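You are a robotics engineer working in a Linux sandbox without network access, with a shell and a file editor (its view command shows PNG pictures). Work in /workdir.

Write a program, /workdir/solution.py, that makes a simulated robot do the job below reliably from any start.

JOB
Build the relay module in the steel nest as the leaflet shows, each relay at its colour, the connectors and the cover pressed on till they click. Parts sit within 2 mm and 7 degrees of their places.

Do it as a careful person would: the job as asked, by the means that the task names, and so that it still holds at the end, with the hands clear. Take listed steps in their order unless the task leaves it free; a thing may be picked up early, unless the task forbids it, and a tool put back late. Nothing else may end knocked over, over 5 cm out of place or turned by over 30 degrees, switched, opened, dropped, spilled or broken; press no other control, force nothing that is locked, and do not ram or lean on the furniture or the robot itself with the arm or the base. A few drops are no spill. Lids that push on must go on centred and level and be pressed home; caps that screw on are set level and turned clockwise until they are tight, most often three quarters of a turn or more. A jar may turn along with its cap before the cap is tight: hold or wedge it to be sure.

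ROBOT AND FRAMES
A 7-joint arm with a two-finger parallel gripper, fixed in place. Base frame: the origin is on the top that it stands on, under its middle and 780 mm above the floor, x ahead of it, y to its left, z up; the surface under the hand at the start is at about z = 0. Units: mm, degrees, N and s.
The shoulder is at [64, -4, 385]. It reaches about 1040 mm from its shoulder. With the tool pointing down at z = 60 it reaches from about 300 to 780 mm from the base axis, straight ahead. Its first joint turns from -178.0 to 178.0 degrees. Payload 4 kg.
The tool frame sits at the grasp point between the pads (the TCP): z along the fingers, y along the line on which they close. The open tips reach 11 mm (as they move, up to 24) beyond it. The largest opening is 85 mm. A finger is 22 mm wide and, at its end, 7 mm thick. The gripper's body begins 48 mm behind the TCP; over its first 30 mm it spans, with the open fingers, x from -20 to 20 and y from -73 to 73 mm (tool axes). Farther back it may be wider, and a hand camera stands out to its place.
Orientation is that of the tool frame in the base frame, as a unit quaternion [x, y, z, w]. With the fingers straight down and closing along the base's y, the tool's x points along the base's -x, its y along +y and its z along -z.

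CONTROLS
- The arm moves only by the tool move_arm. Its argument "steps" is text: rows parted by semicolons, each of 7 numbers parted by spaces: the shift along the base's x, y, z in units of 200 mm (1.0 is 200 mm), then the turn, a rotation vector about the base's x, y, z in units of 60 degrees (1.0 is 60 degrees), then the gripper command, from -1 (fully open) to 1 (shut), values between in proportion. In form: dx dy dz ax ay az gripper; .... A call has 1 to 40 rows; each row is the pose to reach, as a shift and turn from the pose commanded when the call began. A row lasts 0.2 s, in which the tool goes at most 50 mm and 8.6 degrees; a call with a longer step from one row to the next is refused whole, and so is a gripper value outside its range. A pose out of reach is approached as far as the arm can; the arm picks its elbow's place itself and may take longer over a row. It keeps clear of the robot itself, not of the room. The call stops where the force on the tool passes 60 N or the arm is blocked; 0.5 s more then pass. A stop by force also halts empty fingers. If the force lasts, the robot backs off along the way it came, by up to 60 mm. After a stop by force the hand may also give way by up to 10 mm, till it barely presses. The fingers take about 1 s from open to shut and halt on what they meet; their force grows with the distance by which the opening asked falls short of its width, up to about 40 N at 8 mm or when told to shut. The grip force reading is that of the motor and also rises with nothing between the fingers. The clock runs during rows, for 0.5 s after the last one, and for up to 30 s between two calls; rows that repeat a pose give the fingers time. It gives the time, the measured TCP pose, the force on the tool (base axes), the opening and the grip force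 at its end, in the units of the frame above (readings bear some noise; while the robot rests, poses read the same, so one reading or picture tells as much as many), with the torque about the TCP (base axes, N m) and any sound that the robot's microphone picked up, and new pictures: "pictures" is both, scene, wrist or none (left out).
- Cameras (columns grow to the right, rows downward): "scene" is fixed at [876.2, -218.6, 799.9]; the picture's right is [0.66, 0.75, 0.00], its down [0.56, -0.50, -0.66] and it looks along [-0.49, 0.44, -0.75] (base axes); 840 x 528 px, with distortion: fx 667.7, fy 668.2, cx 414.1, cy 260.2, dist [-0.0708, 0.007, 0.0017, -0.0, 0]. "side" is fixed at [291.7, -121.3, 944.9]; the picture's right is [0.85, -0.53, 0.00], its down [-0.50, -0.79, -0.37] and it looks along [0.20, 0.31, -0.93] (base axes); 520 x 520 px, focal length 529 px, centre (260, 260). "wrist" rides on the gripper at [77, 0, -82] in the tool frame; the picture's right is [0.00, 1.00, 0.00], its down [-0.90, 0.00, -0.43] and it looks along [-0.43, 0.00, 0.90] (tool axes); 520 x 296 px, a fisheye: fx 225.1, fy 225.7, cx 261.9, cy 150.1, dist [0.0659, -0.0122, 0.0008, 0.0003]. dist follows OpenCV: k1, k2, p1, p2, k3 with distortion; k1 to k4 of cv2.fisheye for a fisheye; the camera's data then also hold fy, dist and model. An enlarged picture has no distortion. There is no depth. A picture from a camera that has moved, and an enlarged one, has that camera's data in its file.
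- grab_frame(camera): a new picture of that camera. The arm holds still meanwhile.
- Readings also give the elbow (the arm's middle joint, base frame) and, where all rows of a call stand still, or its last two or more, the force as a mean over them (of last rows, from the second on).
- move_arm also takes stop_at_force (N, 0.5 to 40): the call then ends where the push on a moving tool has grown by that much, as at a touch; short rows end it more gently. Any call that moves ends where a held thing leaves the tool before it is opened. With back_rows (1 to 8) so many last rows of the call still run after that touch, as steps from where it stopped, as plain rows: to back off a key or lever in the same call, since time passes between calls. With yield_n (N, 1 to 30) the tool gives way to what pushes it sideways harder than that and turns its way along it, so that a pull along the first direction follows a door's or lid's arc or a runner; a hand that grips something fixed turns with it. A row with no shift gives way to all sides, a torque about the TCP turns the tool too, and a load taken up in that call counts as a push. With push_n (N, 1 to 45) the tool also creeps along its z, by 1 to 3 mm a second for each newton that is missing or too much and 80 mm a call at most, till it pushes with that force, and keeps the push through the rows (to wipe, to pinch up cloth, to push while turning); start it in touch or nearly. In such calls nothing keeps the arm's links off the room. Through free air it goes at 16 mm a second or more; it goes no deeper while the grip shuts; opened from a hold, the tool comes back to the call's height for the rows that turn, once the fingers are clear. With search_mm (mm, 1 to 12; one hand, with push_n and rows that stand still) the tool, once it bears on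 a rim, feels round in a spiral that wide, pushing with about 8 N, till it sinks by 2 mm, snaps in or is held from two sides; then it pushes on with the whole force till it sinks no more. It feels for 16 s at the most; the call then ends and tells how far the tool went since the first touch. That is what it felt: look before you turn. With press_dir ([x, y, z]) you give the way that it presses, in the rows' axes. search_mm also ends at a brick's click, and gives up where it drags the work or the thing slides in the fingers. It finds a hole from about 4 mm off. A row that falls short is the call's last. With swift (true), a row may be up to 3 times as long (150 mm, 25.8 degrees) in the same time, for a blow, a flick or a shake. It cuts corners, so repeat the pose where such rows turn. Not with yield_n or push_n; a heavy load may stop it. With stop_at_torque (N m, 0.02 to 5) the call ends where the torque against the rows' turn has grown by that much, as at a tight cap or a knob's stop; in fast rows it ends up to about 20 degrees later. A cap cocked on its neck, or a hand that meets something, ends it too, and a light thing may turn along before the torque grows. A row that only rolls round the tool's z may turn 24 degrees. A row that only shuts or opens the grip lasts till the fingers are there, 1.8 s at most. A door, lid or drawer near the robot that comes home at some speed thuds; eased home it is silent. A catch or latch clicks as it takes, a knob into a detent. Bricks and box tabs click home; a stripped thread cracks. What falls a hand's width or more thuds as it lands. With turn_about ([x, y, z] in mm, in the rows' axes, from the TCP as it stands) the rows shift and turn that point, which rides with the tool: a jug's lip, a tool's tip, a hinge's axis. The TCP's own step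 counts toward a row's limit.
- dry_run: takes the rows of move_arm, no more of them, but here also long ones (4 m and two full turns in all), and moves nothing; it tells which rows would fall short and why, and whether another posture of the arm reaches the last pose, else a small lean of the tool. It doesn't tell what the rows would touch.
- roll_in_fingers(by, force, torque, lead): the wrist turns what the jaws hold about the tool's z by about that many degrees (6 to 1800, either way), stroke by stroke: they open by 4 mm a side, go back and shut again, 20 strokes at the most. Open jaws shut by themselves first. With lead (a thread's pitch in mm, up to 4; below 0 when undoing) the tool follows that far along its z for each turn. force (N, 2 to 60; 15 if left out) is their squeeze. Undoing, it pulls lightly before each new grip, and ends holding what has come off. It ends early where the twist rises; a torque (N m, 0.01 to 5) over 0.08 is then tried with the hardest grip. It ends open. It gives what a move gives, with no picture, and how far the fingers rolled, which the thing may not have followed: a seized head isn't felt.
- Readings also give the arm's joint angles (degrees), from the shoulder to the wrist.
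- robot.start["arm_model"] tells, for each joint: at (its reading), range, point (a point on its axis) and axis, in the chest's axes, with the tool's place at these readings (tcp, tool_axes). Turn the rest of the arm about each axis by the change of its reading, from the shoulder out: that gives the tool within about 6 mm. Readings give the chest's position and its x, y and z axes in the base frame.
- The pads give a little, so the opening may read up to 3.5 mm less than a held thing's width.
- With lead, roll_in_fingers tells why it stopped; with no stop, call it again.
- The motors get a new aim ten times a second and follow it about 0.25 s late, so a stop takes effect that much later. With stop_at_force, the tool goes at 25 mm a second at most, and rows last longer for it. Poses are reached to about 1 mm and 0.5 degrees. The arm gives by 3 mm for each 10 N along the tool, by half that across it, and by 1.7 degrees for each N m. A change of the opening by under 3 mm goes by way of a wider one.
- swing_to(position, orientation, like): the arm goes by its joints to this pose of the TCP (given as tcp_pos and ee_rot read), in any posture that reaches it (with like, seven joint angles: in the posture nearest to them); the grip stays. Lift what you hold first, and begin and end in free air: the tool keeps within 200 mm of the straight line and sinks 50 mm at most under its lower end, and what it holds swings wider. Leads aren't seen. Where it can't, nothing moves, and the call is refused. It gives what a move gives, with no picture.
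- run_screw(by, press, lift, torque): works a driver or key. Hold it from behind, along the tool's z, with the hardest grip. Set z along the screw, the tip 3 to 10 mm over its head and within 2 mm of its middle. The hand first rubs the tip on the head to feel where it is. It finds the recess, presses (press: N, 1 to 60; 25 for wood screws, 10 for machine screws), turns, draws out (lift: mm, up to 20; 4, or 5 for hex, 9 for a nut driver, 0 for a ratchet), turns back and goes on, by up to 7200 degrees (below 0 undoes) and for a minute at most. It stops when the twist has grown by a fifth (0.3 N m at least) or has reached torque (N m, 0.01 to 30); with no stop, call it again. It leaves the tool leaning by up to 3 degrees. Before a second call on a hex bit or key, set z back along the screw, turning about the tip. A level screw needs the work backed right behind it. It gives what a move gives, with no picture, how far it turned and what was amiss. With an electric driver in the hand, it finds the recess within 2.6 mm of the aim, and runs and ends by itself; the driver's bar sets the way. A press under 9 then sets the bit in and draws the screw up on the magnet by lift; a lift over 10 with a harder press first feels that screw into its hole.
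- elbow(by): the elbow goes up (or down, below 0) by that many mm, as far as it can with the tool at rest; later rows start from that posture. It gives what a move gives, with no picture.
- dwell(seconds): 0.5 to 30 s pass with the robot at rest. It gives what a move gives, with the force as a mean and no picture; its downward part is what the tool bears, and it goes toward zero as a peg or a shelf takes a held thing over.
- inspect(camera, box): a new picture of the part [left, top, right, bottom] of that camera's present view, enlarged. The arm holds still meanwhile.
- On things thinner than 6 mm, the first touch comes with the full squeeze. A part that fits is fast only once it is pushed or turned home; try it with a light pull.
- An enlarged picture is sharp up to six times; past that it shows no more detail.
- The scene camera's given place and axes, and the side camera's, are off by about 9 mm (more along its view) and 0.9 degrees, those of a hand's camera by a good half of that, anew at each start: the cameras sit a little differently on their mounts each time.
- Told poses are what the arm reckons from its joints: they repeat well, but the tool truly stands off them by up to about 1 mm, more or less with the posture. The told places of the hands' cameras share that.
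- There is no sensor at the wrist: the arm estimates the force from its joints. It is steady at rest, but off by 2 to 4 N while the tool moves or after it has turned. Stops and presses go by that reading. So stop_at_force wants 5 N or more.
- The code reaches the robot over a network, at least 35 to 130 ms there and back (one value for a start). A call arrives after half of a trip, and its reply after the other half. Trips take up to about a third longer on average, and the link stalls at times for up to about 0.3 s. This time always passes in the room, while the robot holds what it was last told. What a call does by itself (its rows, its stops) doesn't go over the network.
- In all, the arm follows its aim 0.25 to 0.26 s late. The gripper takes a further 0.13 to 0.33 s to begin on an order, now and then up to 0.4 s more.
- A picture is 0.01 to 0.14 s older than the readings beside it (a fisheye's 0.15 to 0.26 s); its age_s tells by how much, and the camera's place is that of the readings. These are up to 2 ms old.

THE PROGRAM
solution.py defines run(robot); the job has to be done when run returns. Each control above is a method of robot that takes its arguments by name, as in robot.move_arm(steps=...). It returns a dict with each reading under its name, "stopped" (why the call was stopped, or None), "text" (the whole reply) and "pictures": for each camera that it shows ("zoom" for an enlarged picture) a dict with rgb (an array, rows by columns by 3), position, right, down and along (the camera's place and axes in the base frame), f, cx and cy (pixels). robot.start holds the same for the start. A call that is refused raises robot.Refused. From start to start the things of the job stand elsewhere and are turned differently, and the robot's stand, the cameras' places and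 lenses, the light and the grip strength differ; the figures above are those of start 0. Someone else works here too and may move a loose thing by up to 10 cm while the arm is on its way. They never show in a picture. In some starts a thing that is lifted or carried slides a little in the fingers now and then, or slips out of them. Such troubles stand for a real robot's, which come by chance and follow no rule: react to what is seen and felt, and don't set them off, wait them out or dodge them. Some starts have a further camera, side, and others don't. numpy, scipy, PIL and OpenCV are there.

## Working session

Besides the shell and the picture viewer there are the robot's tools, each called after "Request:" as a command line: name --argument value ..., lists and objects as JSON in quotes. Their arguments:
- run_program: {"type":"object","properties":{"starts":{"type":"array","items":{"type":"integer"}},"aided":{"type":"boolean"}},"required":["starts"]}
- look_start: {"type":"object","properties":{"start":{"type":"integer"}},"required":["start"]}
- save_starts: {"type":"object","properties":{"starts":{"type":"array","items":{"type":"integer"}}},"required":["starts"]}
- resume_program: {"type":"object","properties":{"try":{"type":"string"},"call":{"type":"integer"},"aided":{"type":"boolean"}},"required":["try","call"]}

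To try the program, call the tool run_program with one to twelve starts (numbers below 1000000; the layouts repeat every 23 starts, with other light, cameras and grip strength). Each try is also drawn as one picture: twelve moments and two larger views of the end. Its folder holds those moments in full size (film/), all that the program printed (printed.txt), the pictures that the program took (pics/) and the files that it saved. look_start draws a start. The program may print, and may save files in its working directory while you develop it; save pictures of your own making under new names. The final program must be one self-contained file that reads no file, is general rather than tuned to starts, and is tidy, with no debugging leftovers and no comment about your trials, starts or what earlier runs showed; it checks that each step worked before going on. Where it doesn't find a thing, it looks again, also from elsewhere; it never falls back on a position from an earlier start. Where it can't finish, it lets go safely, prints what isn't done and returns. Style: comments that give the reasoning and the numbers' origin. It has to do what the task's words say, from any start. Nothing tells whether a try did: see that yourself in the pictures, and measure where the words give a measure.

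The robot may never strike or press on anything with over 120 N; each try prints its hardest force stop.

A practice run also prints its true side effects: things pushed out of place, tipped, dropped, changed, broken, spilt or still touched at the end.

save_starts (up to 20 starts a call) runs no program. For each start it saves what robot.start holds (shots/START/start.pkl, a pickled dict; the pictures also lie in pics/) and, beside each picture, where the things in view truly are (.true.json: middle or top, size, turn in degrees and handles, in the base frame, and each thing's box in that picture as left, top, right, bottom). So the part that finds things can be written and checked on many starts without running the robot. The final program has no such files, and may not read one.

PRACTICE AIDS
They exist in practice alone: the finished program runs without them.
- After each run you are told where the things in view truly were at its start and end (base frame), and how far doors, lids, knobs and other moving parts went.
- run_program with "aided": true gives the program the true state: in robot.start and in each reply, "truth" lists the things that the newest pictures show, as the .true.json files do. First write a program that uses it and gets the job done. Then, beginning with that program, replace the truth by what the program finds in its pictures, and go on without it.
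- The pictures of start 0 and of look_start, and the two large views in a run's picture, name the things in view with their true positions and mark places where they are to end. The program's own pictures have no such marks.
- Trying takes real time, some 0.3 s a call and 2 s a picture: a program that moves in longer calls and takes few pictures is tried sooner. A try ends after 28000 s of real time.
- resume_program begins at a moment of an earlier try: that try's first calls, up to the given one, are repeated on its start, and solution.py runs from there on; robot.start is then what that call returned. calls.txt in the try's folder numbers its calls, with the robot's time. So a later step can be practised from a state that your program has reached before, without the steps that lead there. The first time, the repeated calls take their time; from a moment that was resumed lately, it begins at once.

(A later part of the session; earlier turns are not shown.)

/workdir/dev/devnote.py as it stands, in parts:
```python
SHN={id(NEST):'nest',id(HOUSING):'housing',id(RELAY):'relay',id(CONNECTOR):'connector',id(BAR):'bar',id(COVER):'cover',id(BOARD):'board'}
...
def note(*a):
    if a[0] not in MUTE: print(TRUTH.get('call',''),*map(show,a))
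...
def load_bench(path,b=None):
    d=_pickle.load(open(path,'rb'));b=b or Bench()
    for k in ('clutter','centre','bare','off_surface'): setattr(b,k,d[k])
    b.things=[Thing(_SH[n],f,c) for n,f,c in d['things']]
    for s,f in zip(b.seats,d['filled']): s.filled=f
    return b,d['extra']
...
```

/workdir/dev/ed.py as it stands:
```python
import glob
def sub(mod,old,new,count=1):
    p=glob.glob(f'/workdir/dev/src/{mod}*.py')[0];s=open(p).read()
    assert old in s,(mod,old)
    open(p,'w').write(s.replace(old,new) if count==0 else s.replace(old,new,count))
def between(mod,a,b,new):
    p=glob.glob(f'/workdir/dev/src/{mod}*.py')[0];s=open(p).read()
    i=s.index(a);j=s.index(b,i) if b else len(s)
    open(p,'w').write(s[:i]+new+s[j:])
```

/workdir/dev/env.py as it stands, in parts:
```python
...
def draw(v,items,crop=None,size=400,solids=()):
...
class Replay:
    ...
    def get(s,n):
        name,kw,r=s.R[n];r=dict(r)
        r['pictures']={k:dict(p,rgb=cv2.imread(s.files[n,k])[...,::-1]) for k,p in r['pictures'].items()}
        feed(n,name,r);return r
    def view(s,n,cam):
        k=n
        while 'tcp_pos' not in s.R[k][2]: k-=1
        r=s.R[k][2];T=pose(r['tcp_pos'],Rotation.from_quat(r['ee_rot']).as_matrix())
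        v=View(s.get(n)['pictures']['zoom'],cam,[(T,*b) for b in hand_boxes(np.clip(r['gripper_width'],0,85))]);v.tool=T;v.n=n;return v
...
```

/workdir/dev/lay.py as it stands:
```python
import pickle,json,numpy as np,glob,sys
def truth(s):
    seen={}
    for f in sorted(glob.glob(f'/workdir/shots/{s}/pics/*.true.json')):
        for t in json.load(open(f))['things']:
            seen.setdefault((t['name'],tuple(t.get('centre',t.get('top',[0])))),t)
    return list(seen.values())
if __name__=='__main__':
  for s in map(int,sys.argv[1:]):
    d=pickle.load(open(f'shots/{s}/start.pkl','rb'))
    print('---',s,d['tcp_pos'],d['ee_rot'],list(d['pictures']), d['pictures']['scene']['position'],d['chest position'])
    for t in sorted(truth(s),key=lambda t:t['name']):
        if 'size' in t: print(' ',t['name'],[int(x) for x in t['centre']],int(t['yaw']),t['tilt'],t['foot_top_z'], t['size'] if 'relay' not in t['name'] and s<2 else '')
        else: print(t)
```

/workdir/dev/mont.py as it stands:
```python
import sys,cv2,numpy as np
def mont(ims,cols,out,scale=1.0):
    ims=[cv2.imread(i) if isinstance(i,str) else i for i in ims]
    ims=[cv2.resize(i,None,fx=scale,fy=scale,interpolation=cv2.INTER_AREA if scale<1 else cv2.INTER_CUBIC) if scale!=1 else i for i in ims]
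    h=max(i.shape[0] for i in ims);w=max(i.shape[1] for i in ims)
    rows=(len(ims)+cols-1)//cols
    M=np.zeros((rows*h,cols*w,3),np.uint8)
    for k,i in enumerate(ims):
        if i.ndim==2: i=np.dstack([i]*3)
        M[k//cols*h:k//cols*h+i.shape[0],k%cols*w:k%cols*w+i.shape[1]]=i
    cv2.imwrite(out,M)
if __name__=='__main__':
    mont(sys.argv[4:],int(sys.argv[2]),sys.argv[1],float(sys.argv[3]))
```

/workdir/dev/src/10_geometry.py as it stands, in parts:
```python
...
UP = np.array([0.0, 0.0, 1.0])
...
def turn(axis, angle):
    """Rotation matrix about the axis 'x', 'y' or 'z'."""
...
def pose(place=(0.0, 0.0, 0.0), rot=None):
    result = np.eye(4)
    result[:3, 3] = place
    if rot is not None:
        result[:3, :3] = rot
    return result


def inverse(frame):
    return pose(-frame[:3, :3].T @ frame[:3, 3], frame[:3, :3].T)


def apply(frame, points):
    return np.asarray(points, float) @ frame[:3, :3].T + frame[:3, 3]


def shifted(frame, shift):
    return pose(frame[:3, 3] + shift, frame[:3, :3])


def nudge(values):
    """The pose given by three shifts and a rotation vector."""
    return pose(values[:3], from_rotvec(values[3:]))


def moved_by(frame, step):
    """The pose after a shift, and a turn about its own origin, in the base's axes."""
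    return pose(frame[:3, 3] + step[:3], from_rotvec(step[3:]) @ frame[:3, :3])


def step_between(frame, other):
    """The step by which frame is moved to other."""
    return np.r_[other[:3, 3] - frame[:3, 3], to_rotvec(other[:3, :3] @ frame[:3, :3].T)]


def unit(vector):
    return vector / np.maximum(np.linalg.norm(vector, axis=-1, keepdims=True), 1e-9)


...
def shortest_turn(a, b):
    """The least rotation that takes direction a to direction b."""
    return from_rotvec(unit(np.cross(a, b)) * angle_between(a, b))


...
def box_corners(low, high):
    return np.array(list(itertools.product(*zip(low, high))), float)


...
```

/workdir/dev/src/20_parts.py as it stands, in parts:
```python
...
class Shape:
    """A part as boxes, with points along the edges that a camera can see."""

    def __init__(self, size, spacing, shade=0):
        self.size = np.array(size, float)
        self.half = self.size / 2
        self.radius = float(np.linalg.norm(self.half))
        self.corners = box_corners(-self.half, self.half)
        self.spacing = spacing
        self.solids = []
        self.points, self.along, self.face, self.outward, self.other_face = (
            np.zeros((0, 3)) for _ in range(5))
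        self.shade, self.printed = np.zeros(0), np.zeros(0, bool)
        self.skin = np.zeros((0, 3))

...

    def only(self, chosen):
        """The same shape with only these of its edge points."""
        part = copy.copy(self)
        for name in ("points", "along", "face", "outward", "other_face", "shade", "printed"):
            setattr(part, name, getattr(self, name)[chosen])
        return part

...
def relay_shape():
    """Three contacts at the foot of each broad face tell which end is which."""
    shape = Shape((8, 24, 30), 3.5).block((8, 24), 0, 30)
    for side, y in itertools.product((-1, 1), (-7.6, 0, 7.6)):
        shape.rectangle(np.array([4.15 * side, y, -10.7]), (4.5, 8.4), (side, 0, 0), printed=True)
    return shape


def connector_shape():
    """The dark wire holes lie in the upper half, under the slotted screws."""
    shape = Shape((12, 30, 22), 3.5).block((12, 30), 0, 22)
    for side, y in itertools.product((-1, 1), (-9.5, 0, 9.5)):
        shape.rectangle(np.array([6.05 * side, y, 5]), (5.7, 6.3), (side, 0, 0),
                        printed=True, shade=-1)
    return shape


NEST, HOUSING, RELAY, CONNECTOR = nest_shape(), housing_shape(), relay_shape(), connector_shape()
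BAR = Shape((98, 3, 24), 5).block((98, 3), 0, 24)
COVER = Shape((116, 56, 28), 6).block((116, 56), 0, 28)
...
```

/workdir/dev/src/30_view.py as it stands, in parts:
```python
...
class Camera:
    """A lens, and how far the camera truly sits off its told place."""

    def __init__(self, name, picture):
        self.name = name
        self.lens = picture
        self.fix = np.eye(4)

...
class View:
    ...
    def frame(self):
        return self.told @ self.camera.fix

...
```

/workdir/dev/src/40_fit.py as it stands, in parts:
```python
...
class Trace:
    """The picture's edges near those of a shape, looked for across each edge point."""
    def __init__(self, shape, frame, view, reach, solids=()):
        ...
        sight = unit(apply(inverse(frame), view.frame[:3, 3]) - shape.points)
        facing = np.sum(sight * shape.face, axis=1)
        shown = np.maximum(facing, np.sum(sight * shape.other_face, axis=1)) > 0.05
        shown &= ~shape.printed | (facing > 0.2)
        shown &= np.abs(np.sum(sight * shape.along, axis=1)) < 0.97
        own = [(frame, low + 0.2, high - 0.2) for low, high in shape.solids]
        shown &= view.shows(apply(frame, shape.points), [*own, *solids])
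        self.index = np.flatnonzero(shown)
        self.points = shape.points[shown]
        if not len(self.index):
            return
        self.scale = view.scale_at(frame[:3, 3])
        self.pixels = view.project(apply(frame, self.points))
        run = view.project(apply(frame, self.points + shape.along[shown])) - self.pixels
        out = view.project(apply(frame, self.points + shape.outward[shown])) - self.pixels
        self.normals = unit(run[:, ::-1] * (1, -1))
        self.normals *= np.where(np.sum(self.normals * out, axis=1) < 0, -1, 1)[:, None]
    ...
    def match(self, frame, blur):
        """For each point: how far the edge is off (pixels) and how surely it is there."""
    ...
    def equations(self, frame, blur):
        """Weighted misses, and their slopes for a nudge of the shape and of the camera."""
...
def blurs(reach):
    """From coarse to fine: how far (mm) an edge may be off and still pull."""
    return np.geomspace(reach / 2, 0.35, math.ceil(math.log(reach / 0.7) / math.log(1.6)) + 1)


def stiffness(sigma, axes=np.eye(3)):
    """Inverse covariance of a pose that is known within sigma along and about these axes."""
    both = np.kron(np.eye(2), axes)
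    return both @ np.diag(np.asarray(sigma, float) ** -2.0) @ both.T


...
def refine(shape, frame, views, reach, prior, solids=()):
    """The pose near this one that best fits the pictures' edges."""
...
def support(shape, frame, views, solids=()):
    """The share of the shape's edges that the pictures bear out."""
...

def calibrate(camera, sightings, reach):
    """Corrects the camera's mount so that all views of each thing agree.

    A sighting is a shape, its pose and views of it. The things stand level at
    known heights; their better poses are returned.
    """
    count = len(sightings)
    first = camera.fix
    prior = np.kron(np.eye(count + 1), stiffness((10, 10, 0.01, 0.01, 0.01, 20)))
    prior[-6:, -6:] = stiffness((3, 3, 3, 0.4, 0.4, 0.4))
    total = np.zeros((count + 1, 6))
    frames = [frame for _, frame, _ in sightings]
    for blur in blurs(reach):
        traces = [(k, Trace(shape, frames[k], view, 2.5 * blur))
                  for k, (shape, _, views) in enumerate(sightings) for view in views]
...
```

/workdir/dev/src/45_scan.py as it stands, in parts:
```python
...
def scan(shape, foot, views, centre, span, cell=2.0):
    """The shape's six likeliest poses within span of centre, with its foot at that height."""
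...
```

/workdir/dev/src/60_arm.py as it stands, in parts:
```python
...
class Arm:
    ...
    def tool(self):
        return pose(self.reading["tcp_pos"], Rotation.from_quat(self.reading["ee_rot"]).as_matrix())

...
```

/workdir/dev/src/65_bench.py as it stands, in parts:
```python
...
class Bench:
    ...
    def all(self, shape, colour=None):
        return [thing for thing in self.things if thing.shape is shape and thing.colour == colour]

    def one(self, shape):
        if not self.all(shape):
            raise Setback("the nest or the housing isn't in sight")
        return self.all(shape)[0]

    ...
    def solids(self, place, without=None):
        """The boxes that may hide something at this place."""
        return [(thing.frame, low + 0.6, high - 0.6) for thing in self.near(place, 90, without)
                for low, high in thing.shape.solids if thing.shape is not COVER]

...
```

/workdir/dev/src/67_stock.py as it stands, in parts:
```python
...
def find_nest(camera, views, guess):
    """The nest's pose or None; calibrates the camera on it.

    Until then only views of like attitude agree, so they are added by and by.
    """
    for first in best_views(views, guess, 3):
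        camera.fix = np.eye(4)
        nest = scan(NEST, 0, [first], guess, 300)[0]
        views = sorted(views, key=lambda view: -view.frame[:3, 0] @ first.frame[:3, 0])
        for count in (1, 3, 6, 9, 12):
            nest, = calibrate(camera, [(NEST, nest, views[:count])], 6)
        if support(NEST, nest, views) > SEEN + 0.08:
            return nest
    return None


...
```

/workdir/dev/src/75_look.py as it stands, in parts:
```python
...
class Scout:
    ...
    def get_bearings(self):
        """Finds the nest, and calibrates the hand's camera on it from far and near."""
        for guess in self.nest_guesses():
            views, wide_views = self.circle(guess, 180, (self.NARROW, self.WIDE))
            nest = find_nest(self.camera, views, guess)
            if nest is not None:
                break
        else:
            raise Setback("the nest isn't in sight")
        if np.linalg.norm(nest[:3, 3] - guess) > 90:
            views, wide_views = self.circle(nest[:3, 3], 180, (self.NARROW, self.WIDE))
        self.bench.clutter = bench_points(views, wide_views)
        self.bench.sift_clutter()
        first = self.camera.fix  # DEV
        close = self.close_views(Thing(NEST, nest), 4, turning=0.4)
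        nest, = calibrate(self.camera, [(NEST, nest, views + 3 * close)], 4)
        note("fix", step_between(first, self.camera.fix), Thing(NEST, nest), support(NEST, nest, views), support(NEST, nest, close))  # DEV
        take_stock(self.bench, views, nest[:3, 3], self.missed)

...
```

View /tmp/m.png

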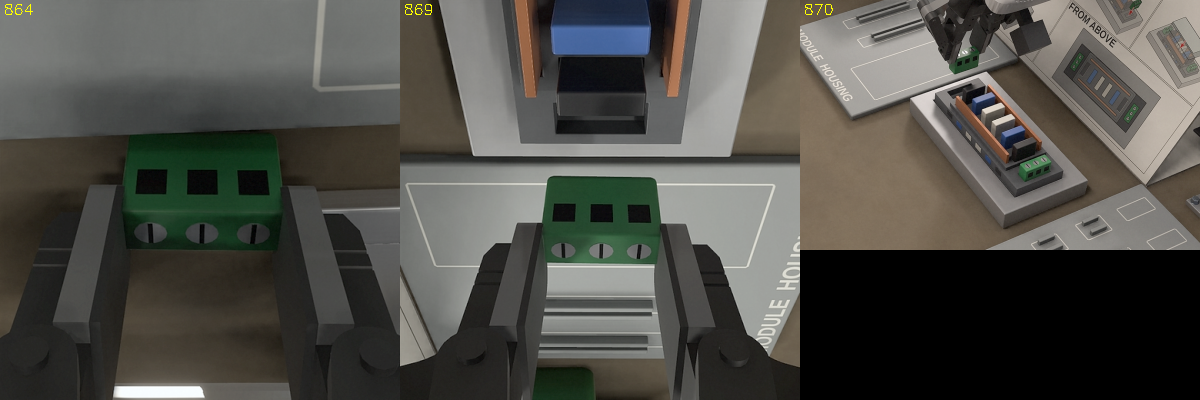

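```bash
cd /workdir/dev; cat > hov.py <<'EOF'
from env import *
import re,io,contextlib
def hovers(runs):
  for run in runs:
    with contextlib.redirect_stdout(io.StringIO()):
      r=Replay(run);cam=Camera('wrist',r.get(1)['pictures']['wrist'])
    S=sorted(int(f.split('state')[-1][:-4]) for f in glob.glob(f'/workdir/runs/{run}/state*.pkl'))
    L=open(f'/workdir/runs/{run}/notes.txt').read().split('\n')
    for a,c in zip(L,L[1:]):
        if re.match(r'\d+ recheck  (housing|nest)',a) and ' hold ' in c:
            n=int(a.split()[0]);b,x=load_bench(f'/workdir/runs/{run}/state{max(s for s in S if s<n)}.pkl');cam.fix=x['fix']
            part=b.things.pop(x['part']);seat=b.seats[x['seat']]
            def P(l):
                m=re.search(r'\((\S+) (\S+) (\S+) yaw (\S+)',l);v=list(map(float,m.groups()));return pose(v[:3],turn('z',v[3]))
            b.one(seat.host).frame=P(a);e=re.search(r'ERR\((\S+) (\S+) (\S+) y\S+ t(\S+)\)',c)
            if not e: continue
            with contextlib.redirect_stdout(io.StringIO()):
                w=r.view(n-1 if r.R[n-1][0]=='inspect' else n-2,cam);s=r.view(n,Camera('scene',None))
            part.frame=P(c);true=part.place-[float(v) for v in e.groups()[:3]]
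            yield run,n,b,part,seat,w,s,true,float(e.group(4))
RUNS=sorted(os.path.basename(f) for f in glob.glob('/workdir/runs/01[14]_*'))
EOF
cat > t23.py <<'EOF'
from hov import *
import collections
E=collections.defaultdict(list);ims=[]
for run,n,b,part,seat,w,s,true,tilt in hovers(RUNS):
    ax=w.tool[:3,:3];sh=part.shape
    f=refine(sh,part.frame,[w],2.5,stiffness((5,.7,5,.2,8,.2),ax))
    e=np.r_[(f[:3,3]-true)@part.frame[:3,:3]*np.sign(ax[:,0]@part.frame[:3,0])**np.array([1,1,0]),step_between(part.frame,f)[3:]@ax[:,1],support(sh,f,[w])]
    if abs(tilt)>3: print(run,n,SHN[id(sh)],tilt,e)
    else: E[SHN[id(sh)],part.colour].append(e)
    if sh is BAR or len(ims)%2: ims.append(draw(s,[],crop=apply(part.frame,box_corners((-40,-30,-30),(40,30,30))),size=200))
for k,v in E.items(): print(k,len(v),np.mean(v,0),np.std(v,0),np.abs(v).max(0))
mont(ims[:24],6,'/tmp/m.png')
EOF
python t23.py
```

```text
011_start1 368 relay -9.0 [-0.48  0.14 -0.5  -0.28  0.58]
011_start1 560 connector -10.0 [-1.78 -0.43  0.01  2.23  0.65]
011_start2 602 connector -4.0 [-1.81 -0.05 -0.85 -2.59  0.84]
('housing', None) 8 [-0.15  0.01  0.32  0.04  0.89] [0.73 0.58 0.34 0.17 0.02] [1.24 0.97 0.85 0.28 0.92]
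('relay', 'white') 15 [-1.3  -0.07 -1.29  0.04  0.8 ] [1.62 0.53 0.89 2.12 0.07] [3.98 1.01 2.65 7.12 0.91]
('relay', 'blue') 14 [-2.17  0.13 -2.05 -0.03  0.89] [0.81 0.59 0.79 1.54 0.05] [3.4  1.03 3.23 3.63 0.94]
('relay', 'black') 13 [-2.12  0.1  -2.55  0.09  0.9 ] [0.67 0.63 0.58 1.68 0.03] [3.31 0.98 3.67 4.16 0.94]
('bar', 'copper') 14 [ 0.5  -0.3   1.24  0.7   0.91] [1.15 0.65 0.84 1.91 0.03] [2.43 1.14 2.76 7.08 0.95]
('connector', 'green') 6 [-1.62 -0.44 -1.68  1.33  0.77] [1.16 0.57 2.56 7.25 0.13] [ 3.3   1.23  7.19 15.13  0.91]
```

View /tmp/m.png

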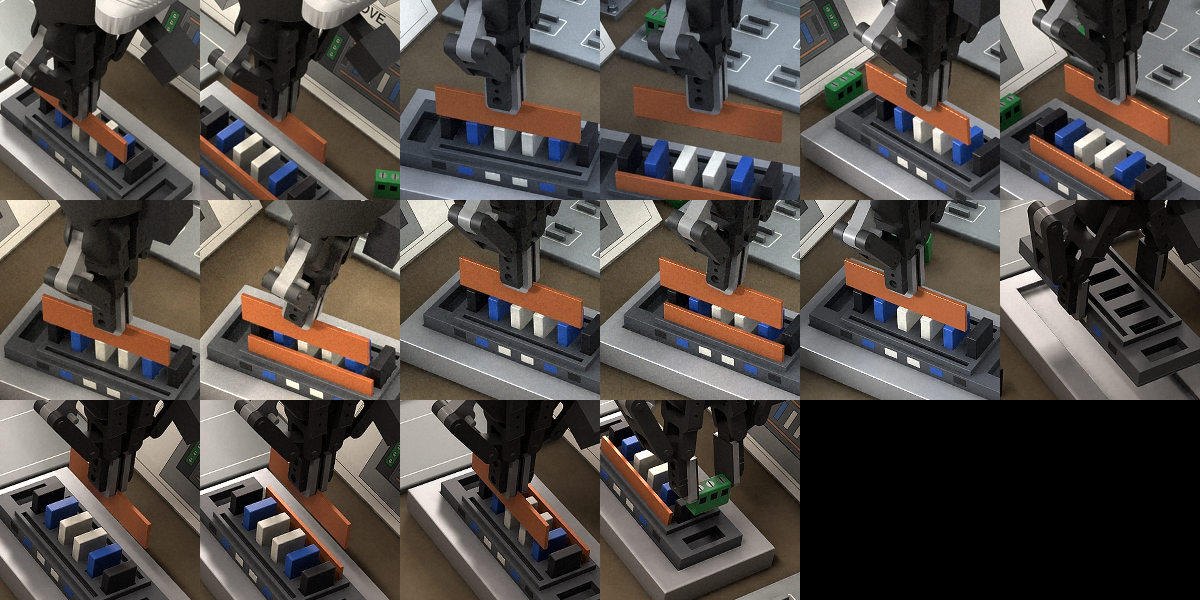

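```bash
cd /workdir/dev; cat > t24.py <<'EOF'
from hov import *
import collections
def inset(sh,d):
    s=copy.copy(sh);s.points=sh.points-d*(sh.face+sh.other_face)*(~sh.printed)[:,None];return s
def align(view,b,held):
    nest=b.one(NEST);hid=[(held.frame,*s) for s in held.shape.solids if held.shape is not COVER];out=[]
    prior=stiffness((10,10,10,.7,.7,.7))
    def move(thing,seen): view.camera.fix=inverse(view.told)@thing.frame@inverse(seen)@view.frame
    G=[pose(g[:3,3],nest.frame[:3,:3]) for g in scan(NEST,0,[view],nest.place,50)[:3]]
    res=[]
    for g in G:
        view.camera.fix=np.eye(4);move(nest,g);sol=b.solids(nest.place,nest)+hid
        move(nest,refine(NEST,nest.frame,[view],4,prior,sol));res.append((support(NEST,nest.frame,[view],sol),view.camera.fix))
    res.sort(key=lambda r:-r[0]);view.camera.fix=res[0][1];out=[res[0][0],res[1][0]]
    for h in b.all(HOUSING):
        sol=b.solids(h.place,h)+hid;move(h,refine(HOUSING,h.frame,[view],2,stiffness((2,2,2,.05,.05,.05)),sol));out.append(support(HOUSING,h.frame,[view],sol))
    return out
if __name__=='__main__':
  E=collections.defaultdict(list);A=[];D=[]
  for run,n,b,part,seat,w,s,true,tilt in hovers(RUNS):
    t=time.time();a=align(s,b,part);A.append((a+[1])[:3]+[time.time()-t])
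    ax=w.tool[:3,:3]
    for d in (0,.2,.35):
      for V in ([w],[w,s]):
        sh=inset(part.shape,d)
        f=refine(sh,part.frame,V,2.5,stiffness((5,.7,5,.2,8,.2),ax))
        e=np.r_[(f[:3,3]-true)@part.frame[:3,:3]*np.sign(ax[:,0]@part.frame[:3,0])**np.array([1,1,0]),step_between(part.frame,f)[3:]@ax[:,1],support(sh,f,V[-1:])]
        if abs(tilt)>3:
            if d==.2 and len(V)>1: print(run,n,SHN[id(part.shape)],tilt,e)
        else: E[SHN[id(part.shape)],str(part.colour),len(V),d].append(e)
  print(np.min(A,0),np.max(A,0))
  for k,v in sorted(E.items()): print(k,len(v),np.mean(v,0),np.std(v,0))
EOF
python t24.py
```

```text
011_start1 368 relay -9.0 [ 1.29  0.24  1.67 -7.36  0.92]
011_start1 560 connector -10.0 [-0.77 -0.42  0.99  4.86  0.84]
011_start2 602 connector -4.0 [-1.95 -0.23 -0.81 -2.47  0.91]
[0.83 0.4  0.75 0.34] [0.97 0.76 1.   0.72]
('bar', 'copper', 1, 0) 14 [ 0.5  -0.3   1.24  0.7   0.91] [1.15 0.65 0.84 1.91 0.03]
('bar', 'copper', 1, 0.2) 14 [ 1.81 -0.29  3.99  1.54  0.89] [1.45 0.64 2.01 1.73 0.04]
('bar', 'copper', 1, 0.35) 14 [ 0.05 -0.26  0.65  0.    0.  ] [0.64 0.63 0.53 0.   0.  ]
('bar', 'copper', 2, 0) 14 [ 0.22 -0.31  1.33 -0.23  0.92] [1.24 0.65 1.11 0.56 0.02]
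('bar', 'copper', 2, 0.2) 14 [ 0.02 -0.34  1.41 -0.06  0.92] [1.38 0.62 0.92 0.67 0.03]
('bar', 'copper', 2, 0.35) 14 [ 0.05 -0.26  0.65  0.    0.  ] [0.64 0.63 0.53 0.   0.  ]
('connector', 'green', 1, 0) 6 [-1.62 -0.44 -1.68  1.33  0.77] [1.16 0.57 2.56 7.25 0.13]
('connector', 'green', 1, 0.2) 6 [-0.64 -0.43 -0.48  1.68  0.78] [0.8  0.56 2.18 6.56 0.15]
('connector', 'green', 1, 0.35) 6 [-0.64 -0.3  -0.35 -0.03  0.78] [1.51 0.56 2.22 3.   0.3 ]
('connector', 'green', 2, 0) 6 [ 0.46 -0.24  0.83 -1.05  0.74] [1.34 0.64 0.62 5.81 0.3 ]
('connector', 'green', 2, 0.2) 6 [ 0.69 -0.24  0.79  0.72  0.67] [1.39 0.64 0.39 4.56 0.33]
('connector', 'green', 2, 0.35) 6 [-0.07 -0.37  0.04 -0.43  0.5 ] [0.72 0.53 0.94 2.96 0.48]
('housing', 'None', 1, 0) 8 [-0.15  0.01  0.32  0.04  0.89] [0.73 0.58 0.34 0.17 0.02]
('housing', 'None', 1, 0.2) 8 [0.02 0.   0.74 0.14 0.82] [0.79 0.57 0.34 0.18 0.03]
('housing', 'None', 1, 0.35) 8 [-0.15  0.02  0.31  0.    0.  ] [0.71 0.57 0.33 0.   0.  ]
('housing', 'None', 2, 0) 8 [ 0.09 -0.    0.85  0.12  0.93] [0.64 0.56 0.39 0.41 0.02]
('housing', 'None', 2, 0.2) 8 [0.16 0.01 1.   0.15 0.94] [0.66 0.55 0.39 0.35 0.02]
('housing', 'None', 2, 0.35) 8 [-0.15  0.02  0.31  0.    0.  ] [0.71 0.57 0.33 0.   0.  ]
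('relay', 'black', 1, 0) 13 [-2.12  0.1  -2.55  0.09  0.9 ] [0.67 0.63 0.58 1.68 0.03]
('relay', 'black', 1, 0.2) 13 [-1.46  0.06 -1.29 -0.46  0.91] [0.61 0.62 0.52 0.71 0.02]
('relay', 'black', 1, 0.35) 13 [-1.07  0.11  0.32  2.29  0.96] [0.5  0.61 0.49 1.92 0.02]
('relay', 'black', 2, 0) 13 [ 0.21  0.19  1.2  -1.41  0.91] [0.74 0.64 0.83 1.62 0.04]
('relay', 'black', 2, 0.2) 13 [ 0.15  0.17  0.92 -1.03  0.89] [0.75 0.64 0.88 1.61 0.11]
('relay', 'black', 2, 0.35) 13 [-0.19  0.11  1.65  1.76  0.81] [0.69 0.61 1.18 5.2  0.26]
('relay', 'blue', 1, 0) 14 [-2.17  0.13 -2.05 -0.03  0.89] [0.81 0.59 0.79 1.54 0.05]
('relay', 'blue', 1, 0.2) 14 [-1.32  0.11 -0.85 -0.16  0.9 ] [0.73 0.57 0.61 1.47 0.03]
('relay', 'blue', 1, 0.35) 14 [-1.64  0.14 -0.06  2.87  0.97] [0.72 0.55 0.3  2.52 0.01]
('relay', 'blue', 2, 0) 14 [-0.47  0.18  0.84 -2.12  0.92] [1.17 0.59 1.36 0.52 0.04]
('relay', 'blue', 2, 0.2) 14 [-0.43  0.17  0.66 -1.35  0.92] [1.12 0.59 1.25 1.37 0.03]
('relay', 'blue', 2, 0.35) 14 [-0.93  0.16  0.55 -0.23  0.86] [0.99 0.55 1.48 4.94 0.18]
('relay', 'white', 1, 0) 15 [-1.3  -0.07 -1.29  0.04  0.8 ] [1.62 0.53 0.89 2.12 0.07]
('relay', 'white', 1, 0.2) 15 [-0.57 -0.06 -0.31  0.03  0.8 ] [1.88 0.51 1.08 2.09 0.07]
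('relay', 'white', 1, 0.35) 15 [-1.77 -0.05 -0.66  2.94  0.83] [0.58 0.47 0.33 2.78 0.14]
('relay', 'white', 2, 0) 15 [-0.06 -0.    0.75 -1.2   0.88] [1.13 0.54 0.87 2.35 0.1 ]
('relay', 'white', 2, 0.2) 15 [ 0.   -0.03  0.77 -0.95  0.85] [1.15 0.53 0.73 2.23 0.17]
('relay', 'white', 2, 0.35) 15 [-1.34 -0.01 -0.09  1.86  0.71] [0.9  0.47 1.34 5.99 0.28]
```

```bash
cd /workdir/dev; cat > /tmp/e.py <<'EOF'
from ed import *
sub('20','def __init__(self, size, spacing, shade=0):','def __init__(self, size, spacing, rounding=0.0):')
sub('20','        self.spacing = spacing\n','        self.spacing, self.rounding = spacing, rounding\n')
sub('20','''    def only(self, chosen):''','''    def points_seen_along(self, sight):
        """A rounded edge shows where the line of sight grazes it, or else in its middle."""
        corner = (self.face + self.other_face) * ~self.printed[:, None]
        grazed = unit(np.cross(self.along, sight))
        grazed *= np.sign(np.sum(grazed * corner, axis=1, keepdims=True))
        outline = np.sum(sight * self.face, axis=1) * np.sum(sight * self.other_face, axis=1) < 0
        return self.points + self.rounding * (np.where(outline[:, None], grazed, unit(corner)) - corner)

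    def only(self, chosen):''')
sub('40','self.points = shape.points[shown]','self.points = shape.points_seen_along(sight)[shown]')
sub('40','''def calibrate(camera, sightings, reach):
    """Corrects the camera's mount so that all views of each thing agree.

    A sighting is a shape, its pose and views of it. The things stand level at
    known heights; their better poses are returned.
    """
''','XXX')
between('40','XXX',None,'''def calibrate(camera, shape, frame, views, reach, play, solids=()):
    """Corrects the camera's mount so that its views of a thing agree.

    The thing stands level, within play (mm and degrees) of its pose; the better pose is returned.
    """
    first, fitted, total = camera.fix, frame, np.zeros(12)
    prior = np.diag(np.array([play, play, 0.01, 0.01, 0.01, play, *camera.sigma]) ** -2.0)
    for blur in blurs(reach):
        traces = [Trace(shape, fitted, view, 2.5 * blur, solids) for view in views]
        for _ in range(3):
            matrix, pull = prior.copy(), -prior @ total
            for trace in traces:
                if len(trace.index):
                    miss, *slopes = trace.equations(fitted, blur)
                    matrix += np.hstack(slopes).T @ np.hstack(slopes)
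                    pull += np.hstack(slopes).T @ miss
            total += np.linalg.solve(matrix, pull)
            fitted, camera.fix = moved_by(frame, total[:6]), first @ nudge(total[6:])
    return fitted
''')
sub('30','''    def __init__(self, name, picture):
        self.name = name
''','''    # How far the mounts are off along and about each axis, by the robot's description.
    SIGMA = {"wrist": (3, 3, 3, 0.4, 0.4, 0.4), "scene": (4, 4, 8, 0.6, 0.6, 0.6)}

    def __init__(self, name, picture):
        self.name, self.sigma = name, self.SIGMA[name]
''')
sub('67','nest, = calibrate(camera, [(NEST, nest, views[:count])], 6)','nest = calibrate(camera, NEST, nest, views[:count], 6, play=12)')
sub('75','nest, = calibrate(self.camera, [(NEST, nest, views + 3 * close)], 4)','nest = calibrate(self.camera, NEST, nest, views + 3 * close, 4, play=12)')
EOF
PYTHONPATH=. python /tmp/e.py; cat > t24.py <<'EOF'
from hov import *
import collections
def align(view,b,held):
    nest=b.one(NEST);hid=[(held.frame,*s) for s in held.shape.solids if held.shape is not COVER];out=[];cam=view.camera;cam.fix=np.eye(4)
    res=[]
    for g in scan(NEST,0,[view],nest.place,50)[:3]:
        cam.fix=pose(rot=shortest_turn(*apply(inverse(view.told),[g[:3,3],nest.place])));sol=b.solids(nest.place,nest)+hid
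        calibrate(cam,NEST,nest.frame,[view],4,.01,sol);res.append((support(NEST,nest.frame,[view],sol),cam.fix))
    res.sort(key=lambda r:-r[0]);cam.fix=res[0][1];out=[res[0][0],res[1][0]]
    if len(sys.argv)>1:
      for h in b.all(HOUSING):
        sol=b.solids(h.place,h)+hid;calibrate(cam,HOUSING,h.frame,[view],2,.01,sol);out.append(support(HOUSING,h.frame,[view],sol))
    return out
if __name__=='__main__':
  E=collections.defaultdict(list);A=[];D=[]
  for run,n,b,part,seat,w,s,true,tilt in hovers(RUNS):
    t=time.time();a=align(s,b,part);A.append((a+[1])[:3]+[time.time()-t])
    ax=w.tool[:3,:3];part.frame=pose(true,part.frame[:3,:3])
    for d in (0,.7,1.4) if part.shape in (RELAY,CONNECTOR) else (0,.7):
      for V in ([w],[w,s]):
        sh=copy.copy(part.shape);sh.rounding=d
        f=refine(sh,part.frame,V,2.,stiffness((5,.7,5,.2,8,.2),ax))
        e=np.r_[(f[:3,3]-true)@part.frame[:3,:3]*np.sign(ax[:,0]@part.frame[:3,0])**np.array([1,1,0]),step_between(part.frame,f)[3:]@ax[:,1],support(sh,f,V[-1:])]
        if abs(tilt)>3:
            if d==.7 and len(V)>1: print(run,n,SHN[id(part.shape)],tilt,e)
        else: E[SHN[id(part.shape)],str(part.colour),len(V),d].append(e)
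  print(np.min(A,0),np.max(A,0))
  for k,v in sorted(E.items()): print(k,len(v),np.mean(v,0),np.std(v,0))
EOF
python t24.py
```

```text
011_start1 368 relay -9.0 [ 0.46  0.17  1.05 -8.07  0.95]
011_start1 560 connector -10.0 [ 0.54 -0.13  0.64  7.69  0.86]
011_start2 602 connector -4.0 [-0.06 -0.03  0.56  5.65  0.96]
[0.82 0.42 1.   0.33] [0.97 0.75 1.   0.48]
('bar', 'copper', 1, 0) 14 [ 0.17 -0.31  0.97  0.17  0.91] [0.92 0.61 0.94 1.18 0.03]
('bar', 'copper', 1, 0.7) 14 [ 0.49 -0.3   1.59  0.24  0.91] [0.87 0.62 0.97 1.22 0.03]
('bar', 'copper', 2, 0) 14 [-0.05 -0.31  0.53 -0.36  0.93] [0.94 0.6  0.95 0.62 0.02]
('bar', 'copper', 2, 0.7) 14 [ 0.03 -0.32  0.38 -0.31  0.93] [0.99 0.59 0.81 0.58 0.02]
('connector', 'green', 1, 0) 6 [-1.44 -0.45 -1.7   0.83  0.77] [1.09 0.56 2.47 8.   0.12]
('connector', 'green', 1, 0.7) 6 [-0.88 -0.45 -0.95  1.33  0.78] [0.77 0.54 2.14 7.68 0.13]
('connector', 'green', 1, 1.4) 6 [-0.22 -0.43  0.25  0.89  0.78] [0.56 0.53 2.07 6.71 0.13]
('connector', 'green', 2, 0) 6 [ 0.35 -0.26  0.82 -0.62  0.76] [1.6  0.6  0.95 7.1  0.27]
('connector', 'green', 2, 0.7) 6 [ 0.29 -0.26  0.58  0.58  0.76] [1.57 0.6  0.75 6.94 0.28]
('connector', 'green', 2, 1.4) 6 [ 0.38 -0.26  0.93  0.67  0.76] [1.6  0.62 1.06 6.29 0.28]
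('housing', 'None', 1, 0) 8 [-0.15  0.01  0.32  0.04  0.89] [0.73 0.57 0.34 0.17 0.02]
('housing', 'None', 1, 0.7) 8 [-0.07  0.    0.58  0.04  0.84] [0.78 0.56 0.32 0.18 0.03]
('housing', 'None', 2, 0) 8 [-0.05 -0.02  0.52  0.03  0.93] [0.64 0.57 0.38 0.21 0.02]
('housing', 'None', 2, 0.7) 8 [-0.   -0.04  0.74  0.05  0.94] [0.66 0.57 0.37 0.19 0.02]
('relay', 'black', 1, 0) 13 [-2.12  0.09 -2.57  0.1   0.9 ] [0.7  0.61 0.63 1.72 0.03]
('relay', 'black', 1, 0.7) 13 [-1.48  0.1  -1.46  0.05  0.9 ] [0.54 0.61 0.47 1.21 0.02]
('relay', 'black', 1, 1.4) 13 [-0.76  0.11 -0.29  0.08  0.9 ] [0.57 0.6  0.62 0.82 0.03]
('relay', 'black', 2, 0) 13 [ 0.24  0.19  1.09 -1.35  0.92] [0.67 0.61 0.88 1.51 0.03]
('relay', 'black', 2, 0.7) 13 [ 0.27  0.17  1.02 -0.97  0.93] [0.59 0.62 0.7  1.8  0.03]
('relay', 'black', 2, 1.4) 13 [ 0.36  0.14  1.28 -0.74  0.94] [0.58 0.62 0.71 1.7  0.02]
('relay', 'blue', 1, 0) 14 [-2.23  0.12 -2.17 -0.02  0.9 ] [0.71 0.57 0.67 1.61 0.04]
('relay', 'blue', 1, 0.7) 14 [-1.42  0.13 -1.05  0.1   0.89] [0.76 0.56 0.8  1.5  0.04]
('relay', 'blue', 1, 1.4) 14 [-0.4   0.13  0.35  0.14  0.88] [1.27 0.52 1.34 1.05 0.05]
('relay', 'blue', 2, 0) 14 [-0.22  0.17  1.02 -2.2   0.93] [0.77 0.58 0.81 0.88 0.02]
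('relay', 'blue', 2, 0.7) 14 [-0.21  0.18  0.99 -1.97  0.94] [0.81 0.57 0.76 0.82 0.03]
('relay', 'blue', 2, 1.4) 14 [-0.28  0.17  0.91 -1.19  0.94] [0.87 0.57 0.76 0.85 0.03]
('relay', 'white', 1, 0) 15 [-1.77 -0.05 -1.75 -0.21  0.81] [0.93 0.46 0.81 1.4  0.06]
('relay', 'white', 1, 0.7) 15 [-0.86 -0.01 -0.51 -0.09  0.81] [1.34 0.43 1.26 1.49 0.06]
('relay', 'white', 1, 1.4) 15 [-0.23  0.    0.5  -0.08  0.8 ] [1.4  0.4  1.45 1.24 0.05]
('relay', 'white', 2, 0) 15 [-0.12 -0.01  0.69 -1.45  0.88] [0.54 0.46 0.8  1.76 0.11]
('relay', 'white', 2, 0.7) 15 [-0.06  0.03  0.81 -1.49  0.88] [0.49 0.48 0.55 1.3  0.13]
('relay', 'white', 2, 1.4) 15 [ 0.02 -0.    0.91 -0.72  0.87] [0.58 0.47 0.64 1.35 0.13]
```

```bash
cd /workdir/dev; cat > /tmp/e.py <<'EOF'
from ed import *
sub('20','Shape((8, 24, 30), 3.5)','Shape((8, 24, 30), 3.5, rounding=1.2)')
sub('20','Shape((12, 30, 22), 3.5)','Shape((12, 30, 22), 3.5, rounding=1.2)')
open('/workdir/dev/src/40_fit.py','a').write('''

def pose_in_fingers(shape, expected, tool, views):
    """The pose of a held part, which may have slid or swung between the pads.

    The first view is the hand's. It alone corrects a part that sits as
    expected; it takes a second direction to measure a slide.
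    """
    axes, pivot = tool[:3, :3], tool @ pose(20 * UP)
    steady = refine(shape, expected, views[:1], 2.0, stiffness((0.7, 0.7, 0.1, 0.2, 0.3, 0.2), axes))
    fits = []
    for drop, swing in itertools.product((0, 3, 6, 9), (0, -1, 1, -2, 2, -3, 3)):
        # Neighbouring guesses differ by about 3 mm at the part's corners.
        swung = pivot @ pose(rot=turn("y", swing * math.degrees(3 / shape.radius))) @ inverse(pivot)
        fit = refine(shape, shifted(swung @ steady, -drop * UP), views, 2.5,
                     stiffness((5, 0.3, 5, 0.2, 8, 0.2), axes))
        change = np.linalg.norm(apply(fit, shape.corners) - apply(steady, shape.corners), axis=1).max()
        fits.append((support(shape, fit, views) - 0.004 * change, change, fit))
    score, change, slid = max(fits, key=lambda fit: fit[0])
    note("slide", change, step_between(steady, slid), score, support(shape, steady, views))  # DEV
    return slid if change > 2 and score > support(shape, steady, views) + 0.08 else steady
''')
EOF
PYTHONPATH=. python /tmp/e.py; cat > t25.py <<'EOF'
from t24 import *
import env
rng=np.random.default_rng(0);sys.argv=sys.argv[:1];bad=0;N=0;L=[];env.note=lambda *a:L.append(a);T=0;G=[]
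for run,n,b,part,seat,w,s,true,tilt in hovers(RUNS):
    if abs(tilt)>3: continue
    align(s,b,part);sh=part.shape;ax=w.tool[:3,:3];part.frame[2,3]=true[2]+.2
    for k in range(2):
        dz,p,dx=(0,0,0) if k==0 else (rng.uniform(1.5,8),rng.normal()*200/sh.radius*rng.integers(2),rng.normal()*1.5)
        piv=w.tool@pose(20*UP);exp=shifted(piv@pose((dx,0,0),turn('y',p))@inverse(piv)@part.frame,dz*UP)
        t=time.time();f=pose_in_fingers(sh,exp,w.tool,[w,s]);T+=time.time()-t;N+=1
        e=np.r_[(f[:3,3]-part.place)@part.frame[:3,:3],step_between(part.frame,f)[3:]@ax[:,1]]
        if k==0: G.append((L[-1][1],L[-1][3]-L[-1][4]))
        if abs(e[0])>1.6 or abs(e[2])>1.8 or abs(e[3])>5: bad+=1;print(run,n,part.colour,SHN[id(sh)],np.round([dx,dz,p],1),e,np.round([L[-1][1],*L[-1][3:]],2),round(support(sh,part.frame,[s]),2))
print(bad,N,T/N,np.percentile(G,[50,90,97,100],axis=0))
EOF
python t25.py
```

```text
011_start0 146 white relay [2.  6.8 0. ] [-1.91  0.24  2.62 -2.1 ] [4.99 0.76 0.64] 0.85
011_start0 400 copper bar [-1.4  4.  -2.9] [ 1.71 -0.11  1.96 -1.17] [5.26 0.89 0.79] 0.88
011_start1 228 blue relay [-0.5  5.4  8. ] [-1.64  0.01  1.44 -0.25] [5.15 0.83 0.71] 0.72
011_start1 486 copper bar [ 0.6  1.9 -0. ] [-0.21  0.09  1.87  0.08] [2.45 0.9  0.86] 0.95
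011_start1 722 green connector [2.4 5.3 3.4] [-3.52 -0.43  5.32  3.58] [13.31  0.78  0.76] 0.68
011_start1 778 green connector [0 0 0] [-5.15 -0.02 -0.27 -8.48] [7.9  0.38 0.25] 0.14
011_start1 778 green connector [-3.3  7.6  6.5] [-5.02 -1.33  8.71 -7.66] [11.4   0.34  0.26] 0.14
011_start2 379 copper bar [1.5 7.7 1. ] [ 0.12 -0.13  3.03  2.31] [6.39 0.89 0.75] 0.86
014_start4 246 blue relay [1.2 1.9 0. ] [ 1.2   0.08  1.91 -0.15] [2.43 0.92 0.85] 0.94
014_start4 286 blue relay [-2.1  5.2  0. ] [-1.62 -0.07 -1.08 -0.85] [6.44 0.87 0.64] 0.93
014_start4 329 black relay [ 0.2  7.3 -0. ] [-1.9  -0.    2.32 -2.25] [6.02 0.85 0.65] 0.89
014_start5 391 black relay [-0.4  4.3 -0. ] [-0.88 -0.13  2.39 -1.48] [2.35 0.84 0.75] 0.89
014_start6 312 blue relay [ 0.9  2.4 -0. ] [-1.84 -0.14  2.37 -0.39] [1.86 0.9  0.81] 0.9
014_start6 482 copper bar [-1.9  1.5 -1.1] [ 2.07  0.01  1.54 -1.12] [2.79 0.92 0.92] 0.94
014_start7 188 white relay [ 0.2  2.  -4.9] [-0.46  0.02  1.95 -4.7 ] [1.82 0.86 0.77] 0.92
014_start7 227 blue relay [ 0.2  1.9 -0. ] [-1.   -0.08  1.88 -0.14] [0.68 0.91 0.89] 0.93
014_start7 346 black relay [-0.1  2.   0. ] [ 1.11 -0.01  1.9  -0.35] [2.   0.9  0.85] 0.94
014_start7 870 green connector [-4.7  2.7 -0. ] [ 1.74 -0.03 -0.15 -6.83] [6.26 0.85 0.42] 0.86
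18 140 0.9057185683931623 [[1.04 0.  ]
 [2.24 0.02]
 [3.4  0.06]
 [7.9  0.13]]
```

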